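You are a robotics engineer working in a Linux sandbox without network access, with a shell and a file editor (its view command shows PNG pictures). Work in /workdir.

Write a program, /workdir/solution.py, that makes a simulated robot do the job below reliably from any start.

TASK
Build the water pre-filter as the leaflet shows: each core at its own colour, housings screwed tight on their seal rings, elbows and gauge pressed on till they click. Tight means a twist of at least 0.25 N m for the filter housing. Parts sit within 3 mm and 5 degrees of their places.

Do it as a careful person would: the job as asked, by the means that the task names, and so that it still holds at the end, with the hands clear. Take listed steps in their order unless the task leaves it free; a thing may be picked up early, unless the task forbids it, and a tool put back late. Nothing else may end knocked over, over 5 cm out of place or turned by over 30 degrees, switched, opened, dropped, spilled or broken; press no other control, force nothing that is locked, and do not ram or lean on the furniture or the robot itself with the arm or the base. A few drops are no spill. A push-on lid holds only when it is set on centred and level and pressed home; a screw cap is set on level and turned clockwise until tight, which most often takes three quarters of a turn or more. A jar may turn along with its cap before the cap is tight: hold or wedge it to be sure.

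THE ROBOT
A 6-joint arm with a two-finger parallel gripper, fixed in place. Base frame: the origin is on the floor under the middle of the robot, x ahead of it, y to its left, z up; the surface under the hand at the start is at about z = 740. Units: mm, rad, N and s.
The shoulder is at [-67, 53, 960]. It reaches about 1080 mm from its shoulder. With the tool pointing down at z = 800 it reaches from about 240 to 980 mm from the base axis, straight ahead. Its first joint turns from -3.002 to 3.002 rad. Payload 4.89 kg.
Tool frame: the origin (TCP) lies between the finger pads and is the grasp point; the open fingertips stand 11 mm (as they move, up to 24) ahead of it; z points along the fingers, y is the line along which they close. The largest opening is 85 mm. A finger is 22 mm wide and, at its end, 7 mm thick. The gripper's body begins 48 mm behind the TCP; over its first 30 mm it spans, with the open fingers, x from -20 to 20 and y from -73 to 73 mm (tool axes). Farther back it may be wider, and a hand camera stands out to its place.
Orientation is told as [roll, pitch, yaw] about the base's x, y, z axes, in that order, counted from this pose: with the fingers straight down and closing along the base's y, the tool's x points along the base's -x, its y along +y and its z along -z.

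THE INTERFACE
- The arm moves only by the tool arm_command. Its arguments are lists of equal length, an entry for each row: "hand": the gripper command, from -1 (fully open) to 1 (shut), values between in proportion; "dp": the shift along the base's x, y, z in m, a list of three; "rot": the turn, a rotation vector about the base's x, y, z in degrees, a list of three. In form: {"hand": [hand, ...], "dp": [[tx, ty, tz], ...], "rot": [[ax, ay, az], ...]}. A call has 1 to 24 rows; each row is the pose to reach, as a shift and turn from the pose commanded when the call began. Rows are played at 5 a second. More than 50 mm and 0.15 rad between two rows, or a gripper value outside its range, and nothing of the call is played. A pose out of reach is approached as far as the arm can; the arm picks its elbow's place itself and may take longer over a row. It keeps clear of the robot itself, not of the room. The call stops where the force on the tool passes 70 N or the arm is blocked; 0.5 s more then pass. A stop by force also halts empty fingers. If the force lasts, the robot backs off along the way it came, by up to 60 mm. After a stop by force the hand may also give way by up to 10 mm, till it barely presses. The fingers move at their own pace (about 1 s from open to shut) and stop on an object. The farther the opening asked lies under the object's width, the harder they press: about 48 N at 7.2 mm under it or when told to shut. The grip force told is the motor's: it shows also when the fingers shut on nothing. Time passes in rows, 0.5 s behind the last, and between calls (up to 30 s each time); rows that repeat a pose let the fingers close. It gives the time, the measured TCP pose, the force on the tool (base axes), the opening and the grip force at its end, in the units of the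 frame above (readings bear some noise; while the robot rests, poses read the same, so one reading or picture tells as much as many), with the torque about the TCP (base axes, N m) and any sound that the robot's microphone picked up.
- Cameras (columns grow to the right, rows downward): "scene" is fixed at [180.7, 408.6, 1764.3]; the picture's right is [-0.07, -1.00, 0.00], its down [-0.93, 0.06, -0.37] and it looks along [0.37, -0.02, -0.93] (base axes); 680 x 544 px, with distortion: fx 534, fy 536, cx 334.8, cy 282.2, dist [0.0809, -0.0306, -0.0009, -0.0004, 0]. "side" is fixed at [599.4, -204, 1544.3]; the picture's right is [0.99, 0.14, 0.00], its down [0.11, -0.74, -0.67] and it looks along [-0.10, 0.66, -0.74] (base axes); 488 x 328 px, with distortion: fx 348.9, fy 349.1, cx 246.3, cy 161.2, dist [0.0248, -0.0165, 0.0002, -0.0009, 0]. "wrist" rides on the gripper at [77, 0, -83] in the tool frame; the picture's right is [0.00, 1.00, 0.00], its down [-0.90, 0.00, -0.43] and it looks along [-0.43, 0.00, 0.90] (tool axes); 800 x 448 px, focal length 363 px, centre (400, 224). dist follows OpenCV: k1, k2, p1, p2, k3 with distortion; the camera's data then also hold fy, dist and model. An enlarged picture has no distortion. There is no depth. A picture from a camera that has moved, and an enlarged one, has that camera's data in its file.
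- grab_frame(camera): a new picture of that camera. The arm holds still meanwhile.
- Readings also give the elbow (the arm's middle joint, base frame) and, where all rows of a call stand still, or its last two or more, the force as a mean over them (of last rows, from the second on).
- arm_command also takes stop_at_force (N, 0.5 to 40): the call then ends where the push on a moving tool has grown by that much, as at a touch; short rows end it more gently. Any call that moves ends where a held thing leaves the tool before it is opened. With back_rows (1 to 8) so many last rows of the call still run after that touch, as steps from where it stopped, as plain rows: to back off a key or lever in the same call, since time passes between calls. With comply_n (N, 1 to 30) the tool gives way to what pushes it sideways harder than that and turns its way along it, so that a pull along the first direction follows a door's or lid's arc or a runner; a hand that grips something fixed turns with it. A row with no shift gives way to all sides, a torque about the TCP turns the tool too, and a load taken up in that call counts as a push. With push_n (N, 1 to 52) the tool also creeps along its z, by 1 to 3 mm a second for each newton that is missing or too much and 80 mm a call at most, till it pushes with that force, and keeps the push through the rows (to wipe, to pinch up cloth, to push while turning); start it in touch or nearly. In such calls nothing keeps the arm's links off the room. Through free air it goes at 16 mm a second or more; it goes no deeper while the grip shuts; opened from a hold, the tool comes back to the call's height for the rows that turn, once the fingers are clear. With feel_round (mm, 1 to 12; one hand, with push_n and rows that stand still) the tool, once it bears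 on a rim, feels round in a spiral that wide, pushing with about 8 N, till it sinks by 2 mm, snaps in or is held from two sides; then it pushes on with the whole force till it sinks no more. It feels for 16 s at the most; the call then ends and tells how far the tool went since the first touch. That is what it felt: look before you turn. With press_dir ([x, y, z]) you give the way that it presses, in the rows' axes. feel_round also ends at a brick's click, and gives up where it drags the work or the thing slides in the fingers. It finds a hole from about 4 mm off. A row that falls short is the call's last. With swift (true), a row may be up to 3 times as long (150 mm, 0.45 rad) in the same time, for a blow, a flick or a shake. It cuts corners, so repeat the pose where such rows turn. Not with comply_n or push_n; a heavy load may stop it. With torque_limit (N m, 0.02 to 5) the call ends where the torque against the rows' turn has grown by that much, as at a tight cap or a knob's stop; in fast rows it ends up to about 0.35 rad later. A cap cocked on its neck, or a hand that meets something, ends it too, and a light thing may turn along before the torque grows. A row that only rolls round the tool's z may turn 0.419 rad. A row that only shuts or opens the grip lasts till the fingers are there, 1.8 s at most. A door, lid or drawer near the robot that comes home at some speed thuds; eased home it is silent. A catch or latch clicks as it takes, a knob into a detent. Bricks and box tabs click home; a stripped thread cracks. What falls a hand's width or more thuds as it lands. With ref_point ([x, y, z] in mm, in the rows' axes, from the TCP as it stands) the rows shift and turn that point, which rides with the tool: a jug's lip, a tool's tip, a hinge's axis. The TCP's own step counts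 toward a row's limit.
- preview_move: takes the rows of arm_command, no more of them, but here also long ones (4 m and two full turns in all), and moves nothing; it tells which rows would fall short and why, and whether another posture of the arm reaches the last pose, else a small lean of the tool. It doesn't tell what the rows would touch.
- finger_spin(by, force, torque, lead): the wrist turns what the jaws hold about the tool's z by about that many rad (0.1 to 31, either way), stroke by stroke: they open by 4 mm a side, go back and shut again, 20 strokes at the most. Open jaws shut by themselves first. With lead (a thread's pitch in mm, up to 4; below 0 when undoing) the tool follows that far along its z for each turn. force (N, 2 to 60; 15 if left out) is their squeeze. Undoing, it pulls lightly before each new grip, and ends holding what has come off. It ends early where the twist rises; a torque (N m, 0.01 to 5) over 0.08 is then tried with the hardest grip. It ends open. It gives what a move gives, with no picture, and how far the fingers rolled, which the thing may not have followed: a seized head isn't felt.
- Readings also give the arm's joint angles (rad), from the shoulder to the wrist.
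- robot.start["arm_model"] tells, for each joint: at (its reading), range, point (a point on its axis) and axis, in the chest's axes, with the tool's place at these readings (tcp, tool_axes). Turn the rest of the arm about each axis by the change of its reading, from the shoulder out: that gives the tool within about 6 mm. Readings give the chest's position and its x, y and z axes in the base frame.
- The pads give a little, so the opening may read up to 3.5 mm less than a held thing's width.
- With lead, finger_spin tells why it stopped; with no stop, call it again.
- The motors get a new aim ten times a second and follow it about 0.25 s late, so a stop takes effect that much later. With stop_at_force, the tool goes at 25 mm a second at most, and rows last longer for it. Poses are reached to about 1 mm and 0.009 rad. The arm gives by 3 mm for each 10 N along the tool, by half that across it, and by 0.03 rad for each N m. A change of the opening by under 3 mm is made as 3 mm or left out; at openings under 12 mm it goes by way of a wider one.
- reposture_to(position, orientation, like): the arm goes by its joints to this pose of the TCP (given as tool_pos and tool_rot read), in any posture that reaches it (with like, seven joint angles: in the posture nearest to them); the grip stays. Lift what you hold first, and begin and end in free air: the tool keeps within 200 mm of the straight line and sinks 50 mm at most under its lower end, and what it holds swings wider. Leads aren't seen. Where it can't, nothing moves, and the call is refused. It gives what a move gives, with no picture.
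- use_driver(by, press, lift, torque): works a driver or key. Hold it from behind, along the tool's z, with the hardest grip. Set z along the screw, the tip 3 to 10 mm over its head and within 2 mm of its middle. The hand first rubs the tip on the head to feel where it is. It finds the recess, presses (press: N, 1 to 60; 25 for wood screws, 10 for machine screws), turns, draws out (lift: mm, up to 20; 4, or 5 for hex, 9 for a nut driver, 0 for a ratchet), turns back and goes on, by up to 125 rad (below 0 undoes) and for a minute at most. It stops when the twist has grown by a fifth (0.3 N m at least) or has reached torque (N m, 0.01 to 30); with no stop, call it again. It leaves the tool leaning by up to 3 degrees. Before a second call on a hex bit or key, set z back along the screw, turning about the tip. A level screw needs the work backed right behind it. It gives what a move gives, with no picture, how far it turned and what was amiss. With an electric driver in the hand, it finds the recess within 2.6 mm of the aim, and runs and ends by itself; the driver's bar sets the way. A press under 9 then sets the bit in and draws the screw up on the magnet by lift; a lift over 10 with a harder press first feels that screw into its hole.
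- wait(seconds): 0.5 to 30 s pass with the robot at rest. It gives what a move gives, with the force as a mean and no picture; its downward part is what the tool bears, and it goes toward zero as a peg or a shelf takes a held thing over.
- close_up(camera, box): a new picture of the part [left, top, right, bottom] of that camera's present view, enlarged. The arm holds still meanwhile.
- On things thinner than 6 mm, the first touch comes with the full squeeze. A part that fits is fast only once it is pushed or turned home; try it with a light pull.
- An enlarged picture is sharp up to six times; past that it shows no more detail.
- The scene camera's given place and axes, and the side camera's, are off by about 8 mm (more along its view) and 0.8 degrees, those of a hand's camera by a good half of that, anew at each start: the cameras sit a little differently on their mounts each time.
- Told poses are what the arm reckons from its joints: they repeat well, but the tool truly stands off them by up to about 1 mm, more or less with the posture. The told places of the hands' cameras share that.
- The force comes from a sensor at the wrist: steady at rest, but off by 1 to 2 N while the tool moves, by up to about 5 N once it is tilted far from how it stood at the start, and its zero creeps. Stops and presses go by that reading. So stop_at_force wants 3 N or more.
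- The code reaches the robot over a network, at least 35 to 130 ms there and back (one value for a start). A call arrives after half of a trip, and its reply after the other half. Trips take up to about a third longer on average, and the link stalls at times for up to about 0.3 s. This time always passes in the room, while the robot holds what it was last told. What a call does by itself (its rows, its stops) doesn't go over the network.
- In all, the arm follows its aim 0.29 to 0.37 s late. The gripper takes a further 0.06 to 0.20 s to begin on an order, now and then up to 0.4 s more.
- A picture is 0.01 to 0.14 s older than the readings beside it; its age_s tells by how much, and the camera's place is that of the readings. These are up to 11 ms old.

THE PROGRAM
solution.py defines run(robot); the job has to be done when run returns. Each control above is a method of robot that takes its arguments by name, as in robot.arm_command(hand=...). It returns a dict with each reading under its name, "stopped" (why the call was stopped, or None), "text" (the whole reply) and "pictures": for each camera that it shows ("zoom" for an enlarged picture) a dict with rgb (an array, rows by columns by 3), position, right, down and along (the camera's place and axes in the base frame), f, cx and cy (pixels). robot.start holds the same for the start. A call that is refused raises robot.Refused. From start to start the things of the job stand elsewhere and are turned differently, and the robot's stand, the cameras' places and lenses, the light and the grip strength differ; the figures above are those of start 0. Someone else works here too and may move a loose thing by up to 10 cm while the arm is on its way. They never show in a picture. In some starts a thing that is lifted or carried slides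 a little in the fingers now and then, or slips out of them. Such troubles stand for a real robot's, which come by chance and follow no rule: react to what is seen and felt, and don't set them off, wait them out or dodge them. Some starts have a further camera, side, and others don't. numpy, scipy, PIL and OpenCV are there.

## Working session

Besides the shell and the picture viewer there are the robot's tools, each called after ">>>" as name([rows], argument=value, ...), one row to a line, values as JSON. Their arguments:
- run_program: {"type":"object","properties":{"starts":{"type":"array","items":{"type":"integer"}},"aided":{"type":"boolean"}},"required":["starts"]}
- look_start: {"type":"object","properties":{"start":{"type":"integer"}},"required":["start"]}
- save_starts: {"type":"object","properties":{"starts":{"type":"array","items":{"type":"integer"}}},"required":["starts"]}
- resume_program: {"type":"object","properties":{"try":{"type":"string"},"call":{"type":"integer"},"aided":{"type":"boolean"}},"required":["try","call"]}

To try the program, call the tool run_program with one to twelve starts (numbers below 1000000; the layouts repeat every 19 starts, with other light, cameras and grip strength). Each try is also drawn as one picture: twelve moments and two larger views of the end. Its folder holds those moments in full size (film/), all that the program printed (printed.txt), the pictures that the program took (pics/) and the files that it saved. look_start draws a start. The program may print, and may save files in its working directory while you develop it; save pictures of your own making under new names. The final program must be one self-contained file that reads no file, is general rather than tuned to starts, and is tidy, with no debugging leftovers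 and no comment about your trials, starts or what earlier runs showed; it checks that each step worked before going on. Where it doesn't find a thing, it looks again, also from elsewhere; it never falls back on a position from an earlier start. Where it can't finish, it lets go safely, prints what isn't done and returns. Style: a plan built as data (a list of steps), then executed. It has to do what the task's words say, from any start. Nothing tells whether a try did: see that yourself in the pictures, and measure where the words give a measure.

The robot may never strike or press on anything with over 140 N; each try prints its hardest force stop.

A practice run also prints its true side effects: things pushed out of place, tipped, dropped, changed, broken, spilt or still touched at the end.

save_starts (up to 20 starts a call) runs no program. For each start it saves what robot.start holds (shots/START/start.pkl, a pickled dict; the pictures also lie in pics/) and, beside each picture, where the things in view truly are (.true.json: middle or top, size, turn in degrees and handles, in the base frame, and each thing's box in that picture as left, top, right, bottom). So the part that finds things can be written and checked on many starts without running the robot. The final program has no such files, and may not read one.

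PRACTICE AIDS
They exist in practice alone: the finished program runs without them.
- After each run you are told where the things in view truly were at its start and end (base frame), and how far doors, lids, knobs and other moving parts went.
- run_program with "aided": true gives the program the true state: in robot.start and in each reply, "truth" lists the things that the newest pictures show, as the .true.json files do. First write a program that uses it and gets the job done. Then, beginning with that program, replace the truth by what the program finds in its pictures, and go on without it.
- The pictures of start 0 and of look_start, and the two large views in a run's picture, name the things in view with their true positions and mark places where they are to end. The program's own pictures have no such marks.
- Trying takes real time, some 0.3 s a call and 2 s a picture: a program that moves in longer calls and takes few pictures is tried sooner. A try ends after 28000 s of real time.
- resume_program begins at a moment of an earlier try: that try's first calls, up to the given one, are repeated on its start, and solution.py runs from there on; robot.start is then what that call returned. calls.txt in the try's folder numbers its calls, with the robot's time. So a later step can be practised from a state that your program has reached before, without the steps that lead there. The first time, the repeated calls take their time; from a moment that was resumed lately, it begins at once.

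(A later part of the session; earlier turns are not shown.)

>>> run_program(starts=[94,95,96,97,98,99,100,101,102,103,104,105])

```text
start 94: the program ran to its end; ended at 1096 s after 548 calls; force stops 0; side effects: none; picture: runs/051_start94/film.png
truly, at the start (base frame, mm): filter manifold middle [339.0, 490.0, 774.0], turned 2.0 degrees; seal ring middle [31.0, 760.0, 754.0], turned -45.0 degrees; white filter core middle [116.0, 845.0, 786.0], turned -45.0 degrees; seal ring middle [85.0, 707.0, 754.0], turned -45.0 degrees; orange filter core middle [169.0, 792.0, 786.0], turned -45.0 degrees; seal ring middle [138.0, 654.0, 754.0], turned -45.0 degrees; black filter core middle [222.0, 739.0, 786.0], turned -45.0 degrees; filter housing middle [567.0, 384.0, 794.0], turned -46.0 degrees; filter housing middle [674.0, 382.0, 794.0], turned -46.0 degrees; filter housing middle [672.0, 276.0, 794.0], turned -46.0 degrees; elbow fitting middle [569.0, 260.0, 761.0], turned -46.0 degrees; elbow fitting middle [610.0, 217.0, 761.0], turned -46.0 degrees; pressure gauge middle [518.0, 316.0, 762.0], turned -46.0 degrees; filter core tray middle [155.0, 778.0, 748.0], turned -45.0 degrees
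truly, at the end (base frame, mm): filter manifold middle [339.0, 489.0, 774.0], turned 2.0 degrees; seal ring middle [257.0, 498.0, 776.0], turned -95.0 degrees; white filter core middle [257.0, 497.0, 830.0], turned -17.0 degrees; seal ring middle [339.0, 501.0, 776.0], turned -86.0 degrees; orange filter core middle [339.0, 500.0, 830.0], turned -19.0 degrees; seal ring middle [421.0, 503.0, 776.0], turned -83.0 degrees; black filter core middle [421.0, 502.0, 830.0], turned -19.0 degrees; filter housing middle [339.0, 500.0, 829.0], turned 15.0 degrees; filter housing middle [257.0, 498.0, 829.0], turned 14.0 degrees; filter housing middle [421.0, 503.0, 829.0], turned 27.0 degrees; elbow fitting middle [482.0, 509.0, 785.0], turned 0.0 degrees; elbow fitting middle [196.0, 501.0, 785.0], turned 3.0 degrees; pressure gauge middle [202.0, 450.0, 786.0], turned 2.0 degrees
Done: seal ring at the white label
Done: seal ring at the orange label
Done: seal ring at the black label
Done: white core
Done: orange core
Done: black core
Done: housing over the white core
Done: housing over the orange core
Done: housing over the black core
Done: elbow at IN
Done: elbow at OUT
Done: pressure gauge

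start 95: the program ran to its end; ended at 1181 s after 586 calls; force stops 0; side effects: none; picture: runs/051_start95/film.png
truly, at the start (base frame, mm): filter manifold middle [556.0, 403.0, 774.0], turned 65.0 degrees; seal ring middle [196.0, 662.0, 754.0], turned -31.0 degrees; white filter core middle [258.0, 764.0, 786.0], turned -31.0 degrees; seal ring middle [260.0, 623.0, 754.0], turned -31.0 degrees; orange filter core middle [322.0, 726.0, 786.0], turned -31.0 degrees; seal ring middle [324.0, 584.0, 754.0], turned -31.0 degrees; black filter core middle [386.0, 687.0, 786.0], turned -31.0 degrees; filter housing middle [714.0, 311.0, 794.0], turned -45.0 degrees; filter housing middle [820.0, 311.0, 794.0], turned -45.0 degrees; filter housing middle [820.0, 205.0, 794.0], turned -45.0 degrees; elbow fitting middle [717.0, 187.0, 761.0], turned -45.0 degrees; elbow fitting middle [760.0, 145.0, 761.0], turned -45.0 degrees; pressure gauge middle [666.0, 242.0, 762.0], turned -45.0 degrees; filter core tray middle [311.0, 708.0, 748.0], turned -31.0 degrees
truly, at the end (base frame, mm): filter manifold middle [555.0, 401.0, 774.0], turned 65.0 degrees; seal ring middle [510.0, 332.0, 776.0], turned -85.0 degrees; white filter core middle [511.0, 332.0, 830.0], turned 44.0 degrees; seal ring middle [544.0, 407.0, 776.0], turned -21.0 degrees; orange filter core middle [545.0, 406.0, 830.0], turned 45.0 degrees; seal ring middle [579.0, 480.0, 776.0], turned 167.0 degrees; black filter core middle [579.0, 481.0, 830.0], turned 73.0 degrees; filter housing middle [579.0, 480.0, 829.0], turned 54.0 degrees; filter housing middle [545.0, 406.0, 829.0], turned 44.0 degrees; filter housing middle [510.0, 332.0, 829.0], turned 121.0 degrees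; elbow fitting middle [601.0, 538.0, 785.0], turned 64.0 degrees; elbow fitting middle [480.0, 278.0, 785.0], turned 65.0 degrees; pressure gauge middle [528.0, 262.0, 786.0], turned 66.0 degrees; filter housing tray middle [785.0, 275.0, 748.0], turned -45.0 degrees
Done: seal ring at the white label
Done: seal ring at the orange label
Done: seal ring at the black label
Done: white core
Done: orange core
Done: black core
Done: housing over the white core
Done: housing over the orange core
Done: housing over the black core
Done: elbow at IN
Done: elbow at OUT
Done: pressure gauge

start 96: the program ran to its end; ended at 1065 s after 538 calls; force stops 0; side effects: none; picture: runs/051_start96/film.png
truly, at the start (base frame, mm): filter manifold middle [542.0, 538.0, 774.0], turned 15.0 degrees; seal ring middle [178.0, 775.0, 754.0], turned -51.0 degrees; white filter core middle [272.0, 850.0, 786.0], turned -51.0 degrees; seal ring middle [225.0, 717.0, 754.0], turned -51.0 degrees; orange filter core middle [319.0, 792.0, 786.0], turned -51.0 degrees; seal ring middle [272.0, 658.0, 754.0], turned -51.0 degrees; black filter core middle [366.0, 733.0, 786.0], turned -51.0 degrees; filter housing middle [714.0, 382.0, 794.0], turned -45.0 degrees; filter housing middle [820.0, 382.0, 794.0], turned -45.0 degrees; filter housing middle [820.0, 276.0, 794.0], turned -45.0 degrees; elbow fitting middle [717.0, 258.0, 761.0], turned -45.0 degrees; elbow fitting middle [760.0, 215.0, 761.0], turned -45.0 degrees; pressure gauge middle [666.0, 313.0, 762.0], turned -45.0 degrees
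truly, at the end (base frame, mm): filter manifold middle [542.0, 537.0, 774.0], turned 15.0 degrees; seal ring middle [540.0, 548.0, 776.0], turned -73.0 degrees; white filter core middle [459.0, 527.0, 830.0], turned -6.0 degrees; seal ring middle [460.0, 527.0, 776.0], turned -72.0 degrees; orange filter core middle [539.0, 548.0, 830.0], turned -7.0 degrees; seal ring middle [618.0, 569.0, 776.0], turned -72.0 degrees; black filter core middle [618.0, 569.0, 830.0], turned -3.0 degrees; filter housing middle [539.0, 548.0, 829.0], turned 34.0 degrees; filter housing middle [460.0, 527.0, 829.0], turned 11.0 degrees; filter housing middle [618.0, 569.0, 829.0], turned 43.0 degrees; elbow fitting middle [676.0, 589.0, 785.0], turned 15.0 degrees; elbow fitting middle [399.0, 515.0, 785.0], turned 15.0 degrees; pressure gauge middle [417.0, 468.0, 786.0], turned 15.0 degrees
Done: seal ring at the white label
Done: seal ring at the orange label
Done: seal ring at the black label
Done: white core
Done: orange core
Done: black core
Done: housing over the white core
Done: housing over the orange core
Done: housing over the black core
Done: elbow at IN
Done: elbow at OUT
Done: pressure gauge

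start 97: the program ran to its end; ended at 1097 s after 550 calls; force stops 0; side effects: none; picture: runs/051_start97/film.png
truly, at the start (base frame, mm): filter manifold middle [513.0, 553.0, 774.0], turned -167.0 degrees; seal ring middle [224.0, 789.0, 754.0], turned -49.0 degrees; white filter core middle [315.0, 867.0, 786.0], turned -49.0 degrees; seal ring middle [273.0, 732.0, 754.0], turned -49.0 degrees; orange filter core middle [364.0, 811.0, 786.0], turned -49.0 degrees; seal ring middle [322.0, 675.0, 754.0], turned -49.0 degrees; black filter core middle [413.0, 754.0, 786.0], turned -49.0 degrees; filter housing middle [756.0, 399.0, 794.0], turned -44.0 degrees; filter housing middle [862.0, 400.0, 794.0], turned -44.0 degrees; filter housing middle [863.0, 294.0, 794.0], turned -44.0 degrees; elbow fitting middle [760.0, 275.0, 761.0], turned -44.0 degrees; elbow fitting middle [803.0, 233.0, 761.0], turned -44.0 degrees; pressure gauge middle [708.0, 329.0, 762.0], turned -44.0 degrees
truly, at the end (base frame, mm): filter manifold middle [511.0, 552.0, 774.0], turned -167.0 degrees; seal ring middle [434.0, 523.0, 776.0], turned 103.0 degrees; white filter core middle [593.0, 560.0, 830.0], turned 170.0 degrees; seal ring middle [514.0, 541.0, 776.0], turned 105.0 degrees; orange filter core middle [513.0, 541.0, 830.0], turned 174.0 degrees; seal ring middle [593.0, 560.0, 776.0], turned 105.0 degrees; black filter core middle [433.0, 522.0, 830.0], turned 177.0 degrees; filter housing middle [513.0, 541.0, 829.0], turned -101.0 degrees; filter housing middle [593.0, 560.0, 829.0], turned -170.0 degrees; filter housing middle [434.0, 522.0, 829.0], turned -139.0 degrees; elbow fitting middle [654.0, 569.0, 785.0], turned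 -166.0 degrees; elbow fitting middle [375.0, 504.0, 785.0], turned -167.0 degrees; pressure gauge middle [637.0, 617.0, 786.0], turned -168.0 degrees; pre-filter leaflet middle [777.0, 803.0, 873.0], turned -45.0 degrees
Done: seal ring at the white label
Done: seal ring at the orange label
Done: seal ring at the black label
Done: white core
Done: orange core
Done: black core
Done: housing over the white core
Done: housing over the orange core
Done: housing over the black core
Done: elbow at IN
Done: elbow at OUT
Done: pressure gauge

start 98: the program ran to its end; ended at 1103 s after 528 calls; force stops 0; side effects: none; picture: runs/051_start98/film.png
truly, at the start (base frame, mm): filter manifold middle [396.0, 450.0, 774.0], turned -113.0 degrees; seal ring middle [77.0, 765.0, 754.0], turned -53.0 degrees; white filter core middle [173.0, 837.0, 786.0], turned -53.0 degrees; seal ring middle [122.0, 705.0, 754.0], turned -53.0 degrees; orange filter core middle [218.0, 776.0, 786.0], turned -53.0 degrees; seal ring middle [166.0, 645.0, 754.0], turned -53.0 degrees; black filter core middle [263.0, 716.0, 786.0], turned -53.0 degrees; filter housing middle [573.0, 382.0, 794.0], turned -45.0 degrees; filter housing middle [679.0, 382.0, 794.0], turned -45.0 degrees; filter housing middle [679.0, 276.0, 794.0], turned -45.0 degrees; elbow fitting middle [576.0, 258.0, 761.0], turned -45.0 degrees; elbow fitting middle [618.0, 215.0, 761.0], turned -45.0 degrees; pressure gauge middle [525.0, 313.0, 762.0], turned -45.0 degrees; filter core tray middle [202.0, 764.0, 748.0], turned -53.0 degrees
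truly, at the end (base frame, mm): filter manifold middle [396.0, 450.0, 774.0], turned -113.0 degrees; seal ring middle [438.0, 520.0, 776.0], turned 158.0 degrees; white filter core middle [439.0, 520.0, 830.0], turned -135.0 degrees; seal ring middle [405.0, 445.0, 776.0], turned 155.0 degrees; orange filter core middle [406.0, 445.0, 830.0], turned -136.0 degrees; seal ring middle [373.0, 370.0, 776.0], turned 156.0 degrees; black filter core middle [373.0, 370.0, 830.0], turned -139.0 degrees; filter housing middle [406.0, 445.0, 829.0], turned -107.0 degrees; filter housing middle [438.0, 520.0, 829.0], turned -120.0 degrees; filter housing middle [373.0, 370.0, 829.0], turned -87.0 degrees; elbow fitting middle [467.0, 575.0, 785.0], turned -115.0 degrees; elbow fitting middle [353.0, 312.0, 785.0], turned -115.0 degrees; pressure gauge middle [418.0, 590.0, 786.0], turned -114.0 degrees; pre-filter leaflet middle [582.0, 791.0, 873.0], turned -46.0 degrees; filter core tray middle [202.0, 764.0, 748.0], turned -53.0 degrees
Done: seal ring at the white label
Done: seal ring at the orange label
Done: seal ring at the black label
Done: white core
Done: orange core
Done: black core
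Done: housing over the white core
Done: housing over the orange core
Done: housing over the black core
Done: elbow at IN
Done: elbow at OUT
Done: pressure gauge

start 99: the program ran to its end; ended at 1107 s after 560 calls; force stops 0; side effects: none; picture: runs/051_start99/film.png
truly, at the start (base frame, mm): filter manifold middle [434.0, 587.0, 774.0], turned 25.0 degrees; seal ring middle [118.0, 811.0, 754.0], turned -48.0 degrees; white filter core middle [207.0, 890.0, 786.0], turned -48.0 degrees; seal ring middle [167.0, 755.0, 754.0], turned -48.0 degrees; orange filter core middle [257.0, 834.0, 786.0], turned -48.0 degrees; seal ring middle [217.0, 698.0, 754.0], turned -48.0 degrees; black filter core middle [307.0, 778.0, 786.0], turned -48.0 degrees; filter housing middle [643.0, 453.0, 794.0], turned -45.0 degrees; filter housing middle [750.0, 453.0, 794.0], turned -45.0 degrees; filter housing middle [750.0, 346.0, 794.0], turned -45.0 degrees; elbow fitting middle [647.0, 329.0, 761.0], turned -45.0 degrees; elbow fitting middle [689.0, 286.0, 761.0], turned -45.0 degrees; pressure gauge middle [595.0, 383.0, 762.0], turned -45.0 degrees; filter housing tray middle [714.0, 417.0, 748.0], turned -45.0 degrees
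truly, at the end (base frame, mm): filter manifold middle [433.0, 587.0, 774.0], turned 24.0 degrees; seal ring middle [504.0, 630.0, 776.0], turned -66.0 degrees; white filter core middle [354.0, 564.0, 830.0], turned 5.0 degrees; seal ring middle [429.0, 597.0, 776.0], turned -66.0 degrees; orange filter core middle [429.0, 597.0, 830.0], turned 7.0 degrees; seal ring middle [354.0, 563.0, 776.0], turned -71.0 degrees; black filter core middle [504.0, 631.0, 830.0], turned 7.0 degrees; filter housing middle [429.0, 597.0, 829.0], turned 32.0 degrees; filter housing middle [354.0, 563.0, 829.0], turned 9.0 degrees; filter housing middle [503.0, 631.0, 829.0], turned 46.0 degrees; elbow fitting middle [557.0, 661.0, 785.0], turned 21.0 degrees; elbow fitting middle [297.0, 542.0, 785.0], turned 24.0 degrees; pressure gauge middle [322.0, 498.0, 786.0], turned 25.0 degrees
Done: seal ring at the white label
Done: seal ring at the orange label
Done: seal ring at the black label
Done: white core
Done: orange core
Done: black core
Done: housing over the white core
Done: housing over the orange core
Done: housing over the black core
Done: elbow at IN
Done: elbow at OUT
Done: pressure gauge

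start 100: the program ran to its end; ended at 1120 s after 557 calls; force stops 0; side effects: none; picture: runs/051_start100/film.png
truly, at the start (base frame, mm): filter manifold middle [504.0, 611.0, 774.0], turned 51.0 degrees; seal ring middle [159.0, 857.0, 754.0], turned -37.0 degrees; white filter core middle [231.0, 953.0, 786.0], turned -37.0 degrees; seal ring middle [219.0, 812.0, 754.0], turned -37.0 degrees; orange filter core middle [291.0, 908.0, 786.0], turned -37.0 degrees; seal ring middle [280.0, 767.0, 754.0], turned -37.0 degrees; black filter core middle [351.0, 863.0, 786.0], turned -37.0 degrees; filter housing middle [679.0, 488.0, 794.0], turned -45.0 degrees; filter housing middle [785.0, 488.0, 794.0], turned -45.0 degrees; filter housing middle [785.0, 382.0, 794.0], turned -45.0 degrees; elbow fitting middle [682.0, 364.0, 761.0], turned -45.0 degrees; elbow fitting middle [725.0, 321.0, 761.0], turned -45.0 degrees; pressure gauge middle [631.0, 419.0, 762.0], turned -45.0 degrees
truly, at the end (base frame, mm): filter manifold middle [504.0, 612.0, 774.0], turned 50.0 degrees; seal ring middle [547.0, 682.0, 776.0], turned -49.0 degrees; white filter core middle [443.0, 555.0, 830.0], turned 28.0 degrees; seal ring middle [443.0, 556.0, 776.0], turned -49.0 degrees; orange filter core middle [495.0, 619.0, 830.0], turned 32.0 degrees; seal ring middle [496.0, 619.0, 776.0], turned -40.0 degrees; black filter core middle [547.0, 682.0, 830.0], turned 36.0 degrees; filter housing middle [495.0, 619.0, 829.0], turned 58.0 degrees; filter housing middle [443.0, 556.0, 829.0], turned 44.0 degrees; filter housing middle [547.0, 682.0, 829.0], turned 66.0 degrees; elbow fitting middle [400.0, 512.0, 785.0], turned 51.0 degrees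; elbow fitting middle [583.0, 732.0, 785.0], turned 51.0 degrees; pressure gauge middle [443.0, 484.0, 786.0], turned 50.0 degrees
Done: seal ring at the white label
Done: seal ring at the orange label
Done: seal ring at the black label
Done: white core
Done: orange core
Done: black core
Done: housing over the white core
Done: housing over the orange core
Done: housing over the black core
Done: elbow at IN
Done: elbow at OUT
Done: pressure gauge

start 101: the program ran to its end; ended at 1131 s after 551 calls; force stops 0; side effects: none; picture: runs/051_start101/film.png
truly, at the start (base frame, mm): filter manifold middle [529.0, 484.0, 774.0], turned 22.0 degrees; seal ring middle [208.0, 776.0, 754.0], turned -46.0 degrees; white filter core middle [294.0, 859.0, 786.0], turned -46.0 degrees; seal ring middle [260.0, 722.0, 754.0], turned -46.0 degrees; orange filter core middle [346.0, 805.0, 786.0], turned -46.0 degrees; seal ring middle [312.0, 668.0, 754.0], turned -46.0 degrees; black filter core middle [398.0, 752.0, 786.0], turned -46.0 degrees; filter housing middle [714.0, 382.0, 794.0], turned -45.0 degrees; filter housing middle [820.0, 382.0, 794.0], turned -45.0 degrees; filter housing middle [820.0, 276.0, 794.0], turned -45.0 degrees; elbow fitting middle [717.0, 258.0, 761.0], turned -45.0 degrees; elbow fitting middle [760.0, 215.0, 761.0], turned -45.0 degrees; pressure gauge middle [666.0, 313.0, 762.0], turned -45.0 degrees
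truly, at the end (base frame, mm): filter manifold middle [529.0, 481.0, 774.0], turned 22.0 degrees; seal ring middle [450.0, 460.0, 776.0], turned -69.0 degrees; white filter core middle [450.0, 461.0, 830.0], turned 2.0 degrees; seal ring middle [526.0, 491.0, 776.0], turned -71.0 degrees; orange filter core middle [526.0, 491.0, 830.0], turned 3.0 degrees; seal ring middle [601.0, 522.0, 776.0], turned -84.0 degrees; black filter core middle [601.0, 522.0, 830.0], turned 7.0 degrees; filter housing middle [449.0, 460.0, 829.0], turned 4.0 degrees; filter housing middle [601.0, 522.0, 829.0], turned -39.0 degrees; filter housing middle [525.0, 491.0, 829.0], turned 81.0 degrees; elbow fitting middle [391.0, 442.0, 785.0], turned 22.0 degrees; elbow fitting middle [656.0, 550.0, 785.0], turned 22.0 degrees; pressure gauge middle [415.0, 397.0, 786.0], turned 21.0 degrees
Done: seal ring at the white label
Done: seal ring at the orange label
Done: seal ring at the black label
Done: white core
Done: orange core
Done: black core
Done: housing over the white core
Done: housing over the orange core
Done: housing over the black core
Done: elbow at IN
Done: elbow at OUT
Done: pressure gauge

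start 102: the program ran to its end; ended at 1049 s after 535 calls; force stops 0; side effects: none; picture: runs/051_start102/film.png
truly, at the start (base frame, mm): filter manifold middle [415.0, 500.0, 774.0], turned -116.0 degrees; seal ring middle [143.0, 748.0, 754.0], turned -48.0 degrees; white filter core middle [232.0, 828.0, 786.0], turned -48.0 degrees; seal ring middle [193.0, 692.0, 754.0], turned -48.0 degrees; orange filter core middle [282.0, 772.0, 786.0], turned -48.0 degrees; seal ring middle [243.0, 636.0, 754.0], turned -48.0 degrees; black filter core middle [332.0, 716.0, 786.0], turned -48.0 degrees; filter housing middle [623.0, 385.0, 794.0], turned -42.0 degrees; filter housing middle [729.0, 390.0, 794.0], turned -42.0 degrees; filter housing middle [734.0, 284.0, 794.0], turned -42.0 degrees; elbow fitting middle [632.0, 261.0, 761.0], turned -42.0 degrees; elbow fitting middle [676.0, 221.0, 761.0], turned -42.0 degrees; pressure gauge middle [578.0, 314.0, 762.0], turned -42.0 degrees; filter housing tray middle [695.0, 353.0, 748.0], turned -42.0 degrees
truly, at the end (base frame, mm): filter manifold middle [416.0, 500.0, 774.0], turned -116.0 degrees; seal ring middle [389.0, 421.0, 776.0], turned 153.0 degrees; white filter core middle [461.0, 570.0, 830.0], turned -138.0 degrees; seal ring middle [425.0, 495.0, 776.0], turned 155.0 degrees; orange filter core middle [425.0, 496.0, 830.0], turned -137.0 degrees; seal ring middle [461.0, 568.0, 776.0], turned 154.0 degrees; black filter core middle [390.0, 421.0, 830.0], turned -134.0 degrees; filter housing middle [461.0, 569.0, 829.0], turned -137.0 degrees; filter housing middle [425.0, 495.0, 829.0], turned -94.0 degrees; filter housing middle [390.0, 421.0, 829.0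], turned -87.0 degrees; elbow fitting middle [368.0, 364.0, 785.0], turned -116.0 degrees; elbow fitting middle [492.0, 622.0, 785.0], turned -116.0 degrees; pressure gauge middle [444.0, 640.0, 786.0], turned -116.0 degrees; pre-filter leaflet middle [701.0, 742.0, 873.0], turned -45.0 degrees; filter core tray middle [267.0, 759.0, 748.0], turned -48.0 degrees
Done: seal ring at the white label
Done: seal ring at the orange label
Done: seal ring at the black label
Done: white core
Done: orange core
Done: black core
Done: housing over the white core
Done: housing over the orange core
Done: housing over the black core
Done: elbow at IN
Done: elbow at OUT
Done: pressure gauge

start 103: the program ran to its end; ended at 1095 s after 530 calls; force stops 0; side effects: none; picture: runs/051_start103/film.png
truly, at the start (base frame, mm): filter manifold middle [524.0, 436.0, 774.0], turned -117.0 degrees; seal ring middle [207.0, 675.0, 754.0], turned -55.0 degrees; white filter core middle [305.0, 743.0, 786.0], turned -55.0 degrees; seal ring middle [249.0, 613.0, 754.0], turned -55.0 degrees; orange filter core middle [348.0, 681.0, 786.0], turned -55.0 degrees; seal ring middle [292.0, 551.0, 754.0], turned -55.0 degrees; black filter core middle [391.0, 619.0, 786.0], turned -55.0 degrees; filter housing middle [714.0, 311.0, 794.0], turned -45.0 degrees; filter housing middle [820.0, 311.0, 794.0], turned -45.0 degrees; filter housing middle [820.0, 205.0, 794.0], turned -45.0 degrees; elbow fitting middle [717.0, 187.0, 761.0], turned -45.0 degrees; elbow fitting middle [760.0, 145.0, 761.0], turned -45.0 degrees; pressure gauge middle [666.0, 242.0, 762.0], turned -45.0 degrees; filter core tray middle [332.0, 670.0, 748.0], turned -55.0 degrees
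truly, at the end (base frame, mm): filter manifold middle [524.0, 435.0, 774.0], turned -118.0 degrees; seal ring middle [571.0, 503.0, 776.0], turned 153.0 degrees; white filter core middle [571.0, 503.0, 830.0], turned -138.0 degrees; seal ring middle [533.0, 430.0, 776.0], turned 152.0 degrees; orange filter core middle [534.0, 430.0, 830.0], turned -139.0 degrees; seal ring middle [495.0, 357.0, 776.0], turned 153.0 degrees; black filter core middle [496.0, 358.0, 830.0], turned -135.0 degrees; filter housing middle [572.0, 503.0, 829.0], turned -140.0 degrees; filter housing middle [534.0, 430.0, 829.0], turned -91.0 degrees; filter housing middle [496.0, 358.0, 829.0], turned -85.0 degrees; elbow fitting middle [472.0, 301.0, 785.0], turned -118.0 degrees; elbow fitting middle [604.0, 555.0, 785.0], turned -117.0 degrees; pressure gauge middle [557.0, 574.0, 786.0], turned -118.0 degrees; pre-filter leaflet middle [680.0, 749.0, 873.0], turned -46.0 degrees; filter core tray middle [332.0, 670.0, 748.0], turned -55.0 degrees
Done: seal ring at the white label
Done: seal ring at the orange label
Done: seal ring at the black label
Done: white core
Done: orange core
Done: black core
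Done: housing over the white core
Done: housing over the orange core
Done: housing over the black core
Done: elbow at IN
Done: elbow at OUT
Done: pressure gauge

start 104: the program ran to its end; ended at 1113 s after 563 calls; force stops 0; side effects: none; picture: runs/051_start104/film.png
truly, at the start (base frame, mm): filter manifold middle [429.0, 426.0, 774.0], turned -170.0 degrees; seal ring middle [120.0, 668.0, 754.0], turned -34.0 degrees; white filter core middle [188.0, 768.0, 786.0], turned -34.0 degrees; seal ring middle [182.0, 626.0, 754.0], turned -34.0 degrees; orange filter core middle [249.0, 725.0, 786.0], turned -34.0 degrees; seal ring middle [244.0, 584.0, 754.0], turned -34.0 degrees; black filter core middle [311.0, 683.0, 786.0], turned -34.0 degrees; filter housing middle [643.0, 311.0, 794.0], turned -45.0 degrees; filter housing middle [750.0, 311.0, 794.0], turned -45.0 degrees; filter housing middle [750.0, 205.0, 794.0], turned -45.0 degrees; elbow fitting middle [647.0, 187.0, 761.0], turned -45.0 degrees; elbow fitting middle [689.0, 145.0, 761.0], turned -45.0 degrees; pressure gauge middle [595.0, 242.0, 762.0], turned -45.0 degrees; filter core tray middle [238.0, 709.0, 748.0], turned -34.0 degrees; pre-filter leaflet middle [621.0, 741.0, 873.0], turned -43.0 degrees; filter housing tray middle [714.0, 276.0, 748.0], turned -45.0 degrees
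truly, at the end (base frame, mm): filter manifold middle [428.0, 425.0, 774.0], turned -170.0 degrees; seal ring middle [511.0, 430.0, 776.0], turned 23.0 degrees; white filter core middle [511.0, 430.0, 830.0], turned 171.0 degrees; seal ring middle [430.0, 415.0, 776.0], turned 100.0 degrees; orange filter core middle [430.0, 414.0, 830.0], turned 172.0 degrees; seal ring middle [349.0, 400.0, 776.0], turned 100.0 degrees; black filter core middle [349.0, 400.0, 830.0], turned 175.0 degrees; filter housing middle [350.0, 400.0, 829.0], turned -149.0 degrees; filter housing middle [511.0, 429.0, 829.0], turned -159.0 degrees; filter housing middle [430.0, 415.0, 829.0], turned -136.0 degrees; elbow fitting middle [290.0, 385.0, 785.0], turned -170.0 degrees; elbow fitting middle [572.0, 435.0, 785.0], turned -170.0 degrees; pressure gauge middle [558.0, 484.0, 786.0], turned -171.0 degrees; pre-filter leaflet middle [621.0, 741.0, 873.0], turned -43.0 degrees; filter housing tray middle [714.0, 276.0, 748.0], turned -45.0 degrees
Done: seal ring at the white label
Done: seal ring at the orange label
Done: seal ring at the black label
Done: white core
Done: orange core
Done: black core
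Done: housing over the white core
Done: housing over the orange core
Done: housing over the black core
Done: elbow at IN
Done: elbow at OUT
Done: pressure gauge

start 105: the program ran to its end; ended at 1038 s after 521 calls; force stops 0; side effects: none; picture: runs/051_start105/film.png
truly, at the start (base frame, mm): filter manifold middle [475.0, 478.0, 774.0], turned 34.0 degrees; seal ring middle [204.0, 745.0, 754.0], turned -46.0 degrees; white filter core middle [291.0, 828.0, 786.0], turned -46.0 degrees; seal ring middle [256.0, 691.0, 754.0], turned -46.0 degrees; orange filter core middle [342.0, 774.0, 786.0], turned -46.0 degrees; seal ring middle [307.0, 637.0, 754.0], turned -46.0 degrees; black filter core middle [394.0, 719.0, 786.0], turned -46.0 degrees; filter housing middle [714.0, 382.0, 794.0], turned -45.0 degrees; filter housing middle [820.0, 382.0, 794.0], turned -45.0 degrees; filter housing middle [820.0, 276.0, 794.0], turned -45.0 degrees; elbow fitting middle [717.0, 258.0, 761.0], turned -45.0 degrees; elbow fitting middle [760.0, 215.0, 761.0], turned -45.0 degrees; pressure gauge middle [666.0, 313.0, 762.0], turned -45.0 degrees; filter core tray middle [328.0, 760.0, 748.0], turned -46.0 degrees
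truly, at the end (base frame, mm): filter manifold middle [475.0, 475.0, 774.0], turned 34.0 degrees; seal ring middle [536.0, 531.0, 776.0], turned -54.0 degrees; white filter core middle [401.0, 438.0, 830.0], turned 13.0 degrees; seal ring middle [468.0, 485.0, 776.0], turned -51.0 degrees; orange filter core middle [469.0, 484.0, 830.0], turned 16.0 degrees; seal ring middle [400.0, 439.0, 776.0], turned -53.0 degrees; black filter core middle [536.0, 531.0, 830.0], turned 21.0 degrees; filter housing middle [468.0, 485.0, 829.0], turned 51.0 degrees; filter housing middle [401.0, 438.0, 829.0], turned 25.0 degrees; filter housing middle [536.0, 531.0, 829.0], turned 63.0 degrees; elbow fitting middle [584.0, 569.0, 785.0], turned 33.0 degrees; elbow fitting middle [348.0, 408.0, 785.0], turned 35.0 degrees; pressure gauge middle [380.0, 369.0, 786.0], turned 34.0 degrees
Done: seal ring at the white label
Done: seal ring at the orange label
Done: seal ring at the black label
Done: white core
Done: orange core
Done: black core
Done: housing over the white core
Done: housing over the orange core
Done: housing over the black core
Done: elbow at IN
Done: elbow at OUT
Done: pressure gauge
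```

```bash
cd /workdir && cp solution.py dev/final_051.py && ls runs/051_start94 runs/051_start94/film | head -40; cat dev/sm.sh; head -30 runs/051_start94/calls.txt
```

```text
runs/051_start94:
calls.txt
film
film.png
pics
printed.txt
solution.py

runs/051_start94/film:
00_0s.png
01_43s.png
02_84s.png
03_121s.png
04_176s.png
05_249s.png
06_351s.png
07_497s.png
08_687s.png
09_809s.png
10_950s.png
11_1096s.png
#!/bin/bash
# short summary: troubles and slides
cd /workdir; for d in runs/$1*; do echo "## ${d#runs/} done=$(grep -c '^Done' $d/log.txt) $(tail -1 $d/calls.txt | cut -d' ' -f1,2)"; python - $d <<'PY'
import sys,re
k='';z0=None
for l in open(sys.argv[1]+'/log.txt'):
    if l.startswith('=='): k=' '.join(l.split()[1:-4])[:24]; z0=None
    if l.startswith('  weight'): z0=None
    if re.search('TROUBLE|left the tool|thud|Stopped|crack|Traceback|not clear',l): print('  ',k,':',re.sub(r'\s+',' ',l.replace('; the commanded pose is',''))[:150])
    if l.startswith('  held'):
        p=[float(x) for x in re.findall(r'-?\d+\.?\d*',l)[:5]]
        nom={'seal':-18.5,'whit':-77.5,'oran':-77.5,'blac':-77.5,'hous':-96.5,'elbo':-42,'pres':-44}[k[:4]]
        if z0 is None: z0=nom
        if z0-p[2]>2.8: print('  ',k,': slid %.1f'%(z0-p[2]),p[3:5],'(first look)'*(z0==nom))
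        z0=p[2]
PY
done
1 9.1 s arm_command
2 9.2 s grab_frame
3 14.8 s arm_command
4 14.8 s grab_frame
5 18.1 s arm_command
6 22.4 s arm_command
7 22.5 s grab_frame
8 28.8 s arm_command
9 28.9 s grab_frame
10 33.0 s arm_command
11 37.7 s arm_command
12 37.7 s grab_frame
13 38.4 s close_up
14 42.0 s arm_command
15 42.1 s close_up
16 43.4 s arm_command
17 48.9 s arm_command
18 50.0 s arm_command
19 50.1 s close_up
20 51.4 s arm_command
21 52.9 s arm_command
22 54.9 s arm_command
23 59.2 s arm_command
24 60.7 s arm_command
25 62.8 s arm_command
26 65.3 s arm_command
27 65.3 s close_up
28 69.3 s arm_command
29 69.3 s close_up
30 69.4 s grab_frame
```

View /workdir/runs/051_start99/film.png

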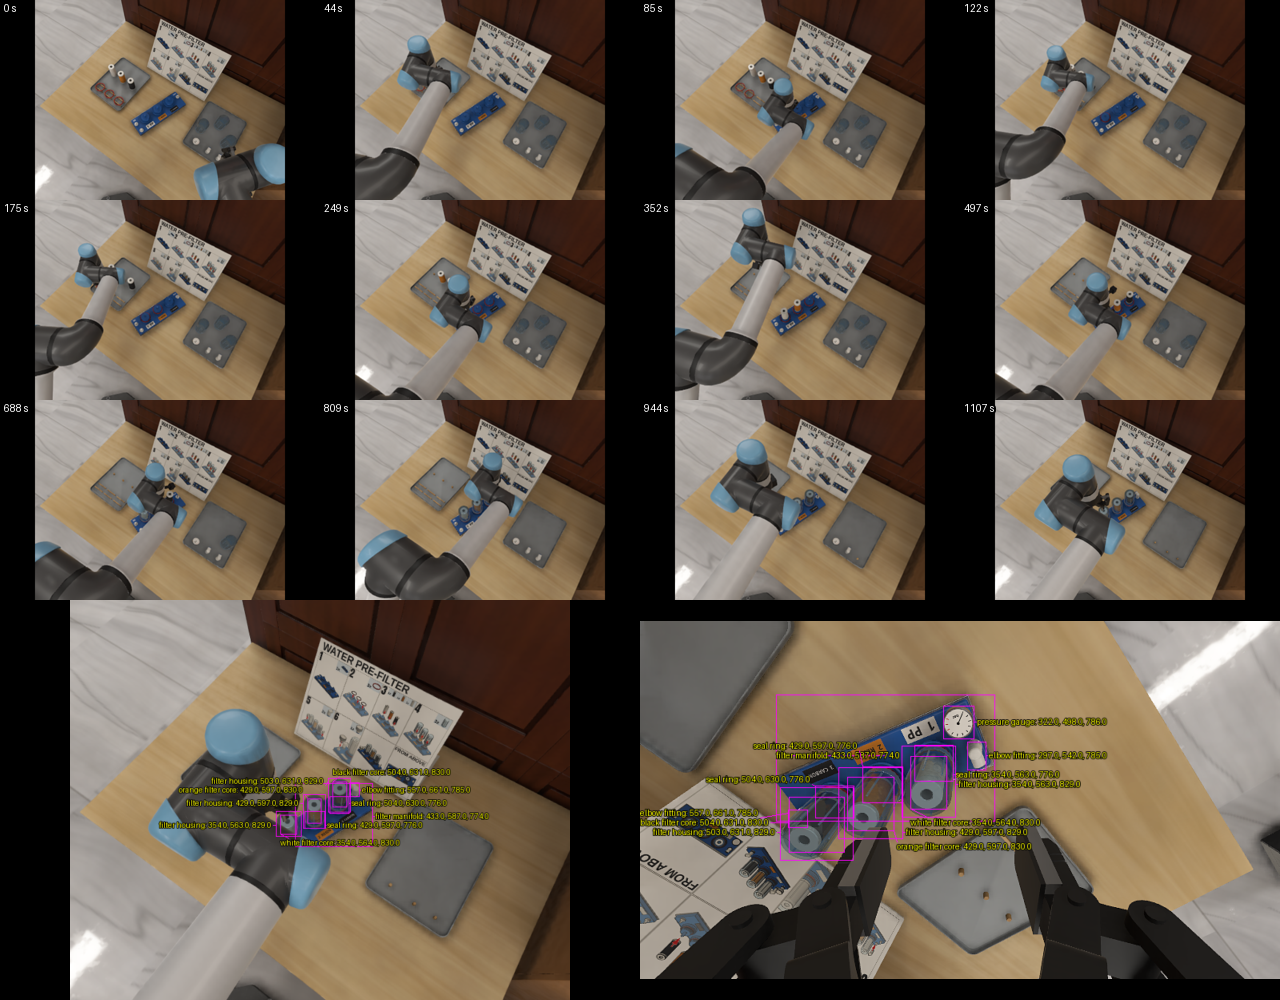

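```bash
cd /workdir && cat src/d_arm.py src/e_cell.py
```

```text
# ---------------------------------------------------------------------------- arm

# A hand pose is unturned when the fingers point down and close along y; the camera then sits at -x.
CAMERA = np.array([-77.0, 0.0, 83.0])
FULL_OPENING = 85.0
WRIST_RANGE = 171.0
ARM_SPAN, WRIST_LINK, HAND_LENGTH = 815.0, 100.0, 242.0
CREEP = 0.4
GIVE = 0.4


def hand_pose(pos, yaw, pitch=0.0):
    return Pose(np.array(pos, float), Rotation.from_euler("yz", [pitch, yaw], degrees=True))


def tip_length(opening):
    """How far the fingertips stand ahead of the grasp point."""
    return float(np.interp(opening, [7, 28, 40, 56, 70, 85], [24.1, 23.4, 22.2, 19.7, 16.3, 11.0]))


def finger_solids(opening):
    """Convex solids around the pads and their links, in the hand's frame."""
    half, tip = opening / 2, -tip_length(opening)
    parts = [box((-11, 11), (half, half + 7.5), (tip, tip + 38)),
             box((-8, 8), (half + 7, half + 13.5), (tip + 6, tip + 45)),
             np.vstack([box((-14, 14), (half + 2, half + 18), [tip + 38]), box((-20, 20), (8, half + 36), [50])])]
    return [points * [1, side, 1] for points in parts for side in (-1, 1)]


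class Arm:
    """Moves the hand and keeps the latest readings."""

    def __init__(self, robot):
        self.robot = robot
        model = robot.start["arm_model"]
        self.pivot = np.array(model["point"][0]) + robot.start["chest position"]
        self.offset = np.dot(np.subtract(model["tcp"], model["point"][0]), model["axis"][1])
        self.read(robot.start)
        self.aim = self.pose
        self.width = min(self.opening, FULL_OPENING)
        self.clicked = False

    def call(self, control, **arguments):
        """Uses one of the robot's controls, and listens for a click meanwhile."""
        try:
            reply = getattr(self.robot, control)(**arguments)
        except self.robot.Refused as refusal:
            raise Trouble(f"{control} was refused: {refusal}") from refusal
        self.clicked |= any(sound in str(reply.get("heard")) for sound in ("snap", "click"))
        return reply

    def read(self, reply):
        self.reply = reply
        self.pose = Pose(np.array(reply["tool_pos"], float), Rotation.from_euler("xyz", reply["tool_rot"]))
        self.force = np.array(reply.get("mean force") or reply["ft_force"], float)
        self.twist = reply["ft_torque"][2]
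        self.opening = reply["opening"]
        self.squeeze = reply["grasp_force"]
        return reply

    def bearing(self, pos):
        """The hand's yaw at a place when the wrist is in the middle of its range."""
        x, y, _ = pos - self.pivot
        return math.degrees(math.atan2(y, x) - math.asin(self.offset / max(math.hypot(x, y), 200)))

    def wrist(self, pose):
        return wrap(pose.yaw - self.bearing(pose.pos))

    def reaches(self, pose):
        wrist = pose((0, 0, HAND_LENGTH))
        link = np.cross(heading(self.bearing(wrist) + 90), pose.axis)
        return np.linalg.norm(wrist - WRIST_LINK * link / np.linalg.norm(link) - self.pivot) < ARM_SPAN

    def within_reach(self, pose):
        """The pose, with the hand leaning back towards the robot as far as is needed to reach it."""
        back = Rotation.from_rotvec(-heading(self.bearing(pose.pos) + 90), degrees=True)
        while not self.reaches(pose) and pose.tilt < 35:
            pose = Pose(pose.pos, back * pose.rot)
        return pose

    def play(self, poses, **options):
        """Plays poses as rows and keeps track of the commanded pose. True if the call was stopped."""
        start = self.aim
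        reply = self.read(self.call(
            "arm_command", hand=[1 - 2 * self.width / FULL_OPENING] * len(poses),
            dp=[((pose.pos - start.pos) / 1000).tolist() for pose in poses],
            rot=[(pose.rot * start.rot.inv()).as_rotvec(degrees=True).tolist() for pose in poses], **options))
        self.aim = poses[-1]
        stopped = bool(reply["stopped"]) or "out of reach" in reply["text"]
        if reply["stopped"] and "row's line" in reply["text"]:
            way = poses[-1].pos - poses[0].pos if len(poses) > 1 else poses[0].pos - start.pos
            short = np.dot(self.aim.pos - self.pose.pos, way) / max(np.dot(way, way), 1e-6)
            self.aim = Pose(self.aim.pos - short * way, self.aim.rot)
        elif stopped:
            self.aim = self.pose
        return stopped

    def path(self, goal, step, turn=7.0):
        """Poses on an eased straight line to the goal, along which the wrist stays in its range."""
        start = self.aim
        bearings = [self.bearing(pose.pos) for pose in (start, goal)]
        ends = np.array([[*pose.pos, self.wrist(pose), *about_z(-bearing).apply(pose.lean.as_rotvec(degrees=True))]
                         for pose, bearing in zip((start, goal), bearings)])
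        way = ends[1] - ends[0]
        swing = abs(way[3] + wrap(bearings[1] - bearings[0])) + np.linalg.norm(way[4:])
        count = math.ceil(max(np.linalg.norm(way[:3]) / step, swing / turn, 1))
        paces = np.array([1 / 3, 2 / 3] + [1] * (count - 1) + [2 / 3, 1 / 3] if count > 1 and step > 10 else [1] * count)
        poses = []
        for row in ends[0] + np.outer(np.cumsum(paces) / paces.sum(), way):
            lean = Rotation.from_rotvec(row[4:], degrees=True)
            poses.append(Pose(row[:3], about_z(self.bearing(row[:3])) * lean * about_z(row[3])))
        return poses

    def glide(self, goal, step, **options):
        """Goes straight towards a pose. True if it was stopped on the way."""
        poses = self.path(self.within_reach(goal), step)
        poses += poses[-1:] * 2 * (step > 5)
        return any(self.play(poses[i:i + 24], **options) for i in range(0, len(poses), 24))

    def arrived(self):
        miss = self.pose.inverse() * self.aim
        return np.linalg.norm(miss.pos) < 2 and miss.rot.magnitude() < 0.03

    def move(self, goal, step=36.0):
        """Goes to a pose through free air."""
        for _ in range(3):
            if self.glide(goal, step):
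                if "left the tool" not in self.reply["text"]:
                    break
            elif self.arrived() or not self.play([self.aim] * 3) and self.arrived():
                return
            self.aim = self.pose
        raise Trouble(f"the arm did not reach {goal.pos.round()}: {self.reply['stopped'] or 'it fell short'}")

    def rise(self, z, step=36.0):
        if self.aim.pos[2] < z - 0.5:
            self.move(self.aim.at(z), step)

    def travel(self, goal, z):
        """Goes to a pose by way of a safe height."""
        self.rise(z)
        self.move(goal.at(max(z, goal.pos[2])))
        if goal.pos[2] < z - 0.5:
            self.move(goal)

    def approach(self, goal):
        """Goes over a pose, then carefully down to it."""
        self.move(goal.at(max(self.aim.pos[2], goal.pos[2])))
        if self.aim.pos[2] > goal.pos[2] + 0.1 and self.glide(goal, 5.0, stop_at_force=5):
            raise Trouble("the hand met something on its way down")

    def lower(self, depth, step=CREEP, force=4.0):
        """Goes down by a depth unless something is felt. True if something was."""
        return depth > 0.05 and self.glide(self.aim.raised(-depth), step, stop_at_force=force)

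    def centre(self, goal, tolerance=0.4):
        """Brings the measured pose over a goal close by, keeping its height."""
        self.glide(goal.at(self.aim.pos[2]), 2.0)
        for _ in range(3):
            miss = at_height(goal.pos - self.pose.pos, 0)
            if np.linalg.norm(miss) < tolerance:
                break
            self.play([Pose(self.aim.pos + 0.7 * miss, self.aim.rot)] * 2)

    def turn(self, angles, **options):
        """Turns the hand clockwise, by one angle in each row. True if it was stopped."""
        return self.play([Pose(self.aim.pos, about_z(-angle) * self.aim.rot) for angle in np.cumsum(angles)], **options)

    def feel_round(self):
        """Feels for a hole under what the hand holds, with a light push."""
        self.play([self.aim] * 12, push_n=10, press_dir=[0, 0, -1], feel_round=3)
        self.relax()

    def press(self, force, travel):
        """Presses down ever harder, giving way sideways, until something clicks; then lets up."""
        floor = self.pose.pos[2] - travel
        for _ in range(20):
            if self.clicked or self.force[2] > force or self.pose.pos[2] < floor:
                break
            way = at_height(self.force * GIVE / 3, -2.5)
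            if self.play([Pose(self.aim.pos + share * way, self.aim.rot) for share in (0.3, 0.7, 1, 1, 1)]):
                break
        self.relax()

    def relax(self):
        """Takes back any downward push."""
        for _ in range(4):
            if self.force[2] > 1.5:
                self.play([self.aim.raised(GIVE * self.force[2] * share) for share in (0.5, 1, 1, 1)])
        self.aim = self.pose

    def ease_off(self, height):
        self.play([self.aim.raised(height)] * 2)

    def grip(self, width):
        self.width = float(np.clip(width, 0, FULL_OPENING))
        self.play([self.aim])

    def grips(self):
        return self.opening > 2.4 and self.squeeze > 3

    def fingers(self):
        return [self.pose(points) for points in finger_solids(self.opening)]


# ---------------------------------------------------------------------------- looking

# How far a fitted pose may stray from what is expected: shifts along and turns about x, y, z.
LEVEL = (12, 12, 0.5, 0.1, 0.1, 5)
STANDING = (5, 5, 2, 0.5, 0.5, 10)
SEATED = (2, 2, 6, 3, 3, 6)
LEANING = (12, 12, 12, 10, 10, 10)
# How far from its outline edges are looked for, round by round, when a part may lean.
WIDE = (5, 2.5, 1.2, 0.7, 0.7)


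class Eyes:
    """Takes pictures, finds parts in them and keeps track of the manifold."""

    def __init__(self, arm, picture):
        self.arm = arm
        self.lens = View(picture)
        self.camera = arm.pose.inverse() * self.lens.told
        self.mount = np.zeros(6)
        self.manifold = None
        self.mounted = []   # the solids of the parts that are on the manifold, in its frame

    def look(self, at=None):
        """A picture from the wrist, enlarged around some points if they are given."""
        if at is None:
            picture = self.arm.call("grab_frame", camera="wrist")["pictures"]["wrist"]
        else:
            self.lens.told = self.arm.pose * self.camera
            self.lens.set_mount(self.mount)
            pixels, size = self.lens.project(at), self.lens.size
            half = size / 2 * np.clip((np.ptp(pixels, axis=0) / size).max(), 0.17, 1)
            middle = np.clip((pixels.min(0) + pixels.max(0)) / 2, half, size - half)
            frame = [int(round(edge)) for edge in (*(middle - half), *(middle + half))]
            picture = self.arm.call("close_up", camera="wrist", box=frame)["pictures"]["zoom"]
        view = View(picture, self.mount)
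        self.arm.pose = view.told * self.camera.inverse()
        return view.behind(self.arm.fingers())

    def look_at(self, shape, pose, margin):
        points = pose(shape.points[::7])
        return self.look(np.vstack([points + shift for shift in circle(margin + 3, 0, count=4)]))

    def behind_mounted(self, view, manifold, bosses=BOSS_SOLIDS):
        return view.behind([manifold(points) for points in [*bosses, *self.mounted]])

    def match_manifold(self, view, guess, radius):
        """Updates the place of the manifold if it is seen near a guess."""
        view = self.behind_mounted(view, guess)
        place, support = fit(MANIFOLD, slide(MANIFOLD, guess, view, radius, (0, -2, 2, -4, 4)), [view], LEVEL)
        if support > 0.65:
            self.manifold = upright(at_height(place.pos, TABLE), place.yaw)
        return support > 0.65

    def follow_manifold(self, view):
        """Updates the place of the manifold if it is seen anywhere in a view."""
        return self.match_manifold(view, self.manifold, 5) or self.find_manifold_moved(view, 0)

    def find_manifold_moved(self, view, distance):
        """Updates the place of the manifold if it is seen at least some distance from where it was."""
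        rough = find_manifold([view], self.manifold)
        moved = rough is not None and apart(rough.pos, self.manifold.pos) >= distance
        return moved and self.match_manifold(view, rough, 14)

    def calibrate(self):
        """Finds how the wrist camera truly sits, from views of the manifold with the wrist turned."""
        views, places = [], []
        for wrist, x, z in ((-135, -60, 210), (-45, 60, 150), (45, 60, 210), (135, -60, 150)):
            middle = self.manifold((x, -35, DECK))
            yaw = self.arm.bearing(middle) + wrist
            ahead = -CAMERA[0] - 0.3 * (z + CAMERA[2] - DECK)
            self.arm.travel(hand_pose(at_height(middle + ahead * heading(yaw), TABLE + z), yaw), TABLE + z)
            view = self.look()
            rough = find_manifold([view])
            if rough is None:
                return False
            view = self.behind_mounted(view, rough)
            rough = slide(MANIFOLD, rough, view, 14, (-4, -2, 0, 2, 4), range(-18, 19, 6))
            place, support = fit(MANIFOLD, rough, [view], (12, 12, 12, 1, 1, 5), (5, 2.5, 1.2, 1))
            if support < 0.5:
                return False
            self.manifold = upright(at_height(place.pos, TABLE), place.yaw)
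            views.append(view)
            places.append(place.pos)
        origin = self.manifold.pos
        turns = np.vstack([np.hstack([np.eye(3)[:, :2], -view.axes]) for view in views])
        guess = np.linalg.lstsq(turns, (np.array(places) - origin).ravel(), rcond=None)[0]
        mount = self.mount + np.append(guess[2:], np.zeros(3))
        for view in views:
            view.set_mount(mount)
        start = upright(origin + at_height(guess, 0), self.manifold.yaw)
        place, support = fit(MANIFOLD, start, views, (12, 12, 0.01, 0.01, 0.01, 5), (4, 2, 1, 1), mount)
        if support > 0.8:
            self.mount, self.manifold = mount, place
        return support > 0.8

    def recognise(self, step, guess, radius, yaws=(0.0,)):
        """The pose of a step's part if it stands near a guess, else None."""
        kind = step.kind
        view = self.look_at(kind.shape, guess, radius)
        part, support = locate(kind, guess, view, radius, yaws)
        if support > kind.support and (step.colour is None or core_colour(view, part) == step.colour):
            return part
        return None

    def in_fingers(self, kind, held):
        """The pose of a held part in the hand's frame, or None if it is not seen. It may have slid or swung."""
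        view = self.look_at(kind.shape, self.arm.pose * held, 10).relative_to(self.arm.pose)
        best, support = fit_twins(kind.shape, held, view, (2, 2, 2, kind.sway, kind.sway, 6))
        needed = support + 0.22
        if support < kind.support + 0.2:
            yaws = range(-24, 25, 4) if kind.is_fitting else (0,)
            shifts = [(3, swing) for swing in (0, -8, 8, -16, 16)] + [(drop, 0) for drop in np.arange(8, kind.depth, 5)]
            for drop, swing in shifts:
                swung = slide(kind.shape, hand_pose((0, 0, -drop), 0, swing) * held, view, 12, yaws)
                other, other_support = fit_twins(kind.shape, swung, view, (6, 6, 6, 2 * kind.sway, 4, 6))
                if other_support > max(support, needed):
                    best, support = other, other_support
        return best if support > kind.support - 0.1 else None


def best_of(fits):
    return max(fits, key=lambda found: found[1])


def fit_twins(shape, start, view, slack):
    """A fit of a shape; the turns at which it looks much the same are tried too."""
    first = fit(shape, start, [view], slack)
    return best_of([first] + [fit(shape, first[0] * upright((0, 0, 0), turn), [view], slack) for turn in shape.twins])


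def locate(kind, guess, view, radius, yaws):
    """The pose of a part near a guess, and the share of its outline that is seen."""
    if not kind.may_lean:
        return fit_twins(kind.shape, slide(kind.shape, guess, view, radius, yaws), view, STANDING)
    start = slide(kind.shape, guess, view, radius)
    best = fit(kind.shape, start, [view], LEANING, WIDE)
    for lean in circle(20, 0, count=6):
        if best[1] < 0.9:
            start = slide(kind.shape, upright(guess.pos).moved(np.append(np.zeros(3), lean)), view, radius + 8)
            best = best_of([best, fit(kind.shape, start, [view], LEANING, WIDE)])
    return best


def locate_lying(kind, spot, views):
    """The pose of a part that has fallen over near a spot, and the share of its outline that is seen."""
    guesses = [(shape, upright(at_height(spot, TABLE + 2), yaw) * shape.lying(tilt, roll))
               for shape, tilt, roll in kind.falls for yaw in range(0, 360, 15)]
    return best_of(fit(shape, slide(shape, guess, view, 10 + 0.6 * shape.height), views, LEANING, WIDE)
                   for shape, guess in guesses for view in views)


def footing(view, ring, direction):
    """How well one side of a ring suits the fingers: bare ground beyond it, and the slats under it running across."""
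    def standing_out(points):
        blue = blueness(view.sample(view.project(ring.pos + about_z(direction).apply(points))))
        return np.maximum(abs(blue - ground) - 0.04, 0).mean()

    ground = np.median(blueness(view.sample(view.project(ring.pos + circle(37, 0)))))
    slats = box((-16, -14, 14, 16), range(-15, 16, 3), [0])
    return standing_out(slats) - 4 * standing_out(box(range(32, 70, 2), range(-16, 17, 4), [0]))


def core_colour(view, core):
    """The colour of a core's side, judged against its white cap."""
    facing = azimuth(core.inverse()(view.origin))
    side = [17.4 * heading(facing + turn) + UP * z for turn in (-30, -10, 10, 30) for z in (25, 40, 55)]
    ratio = (view.colour(core(side)) + 5) / (view.colour(core(circle(12, 85))) + 5)
    return "orange" if ratio[2] < 0.55 * ratio[0] else "black" if ratio.mean() < 0.45 else "white"
```

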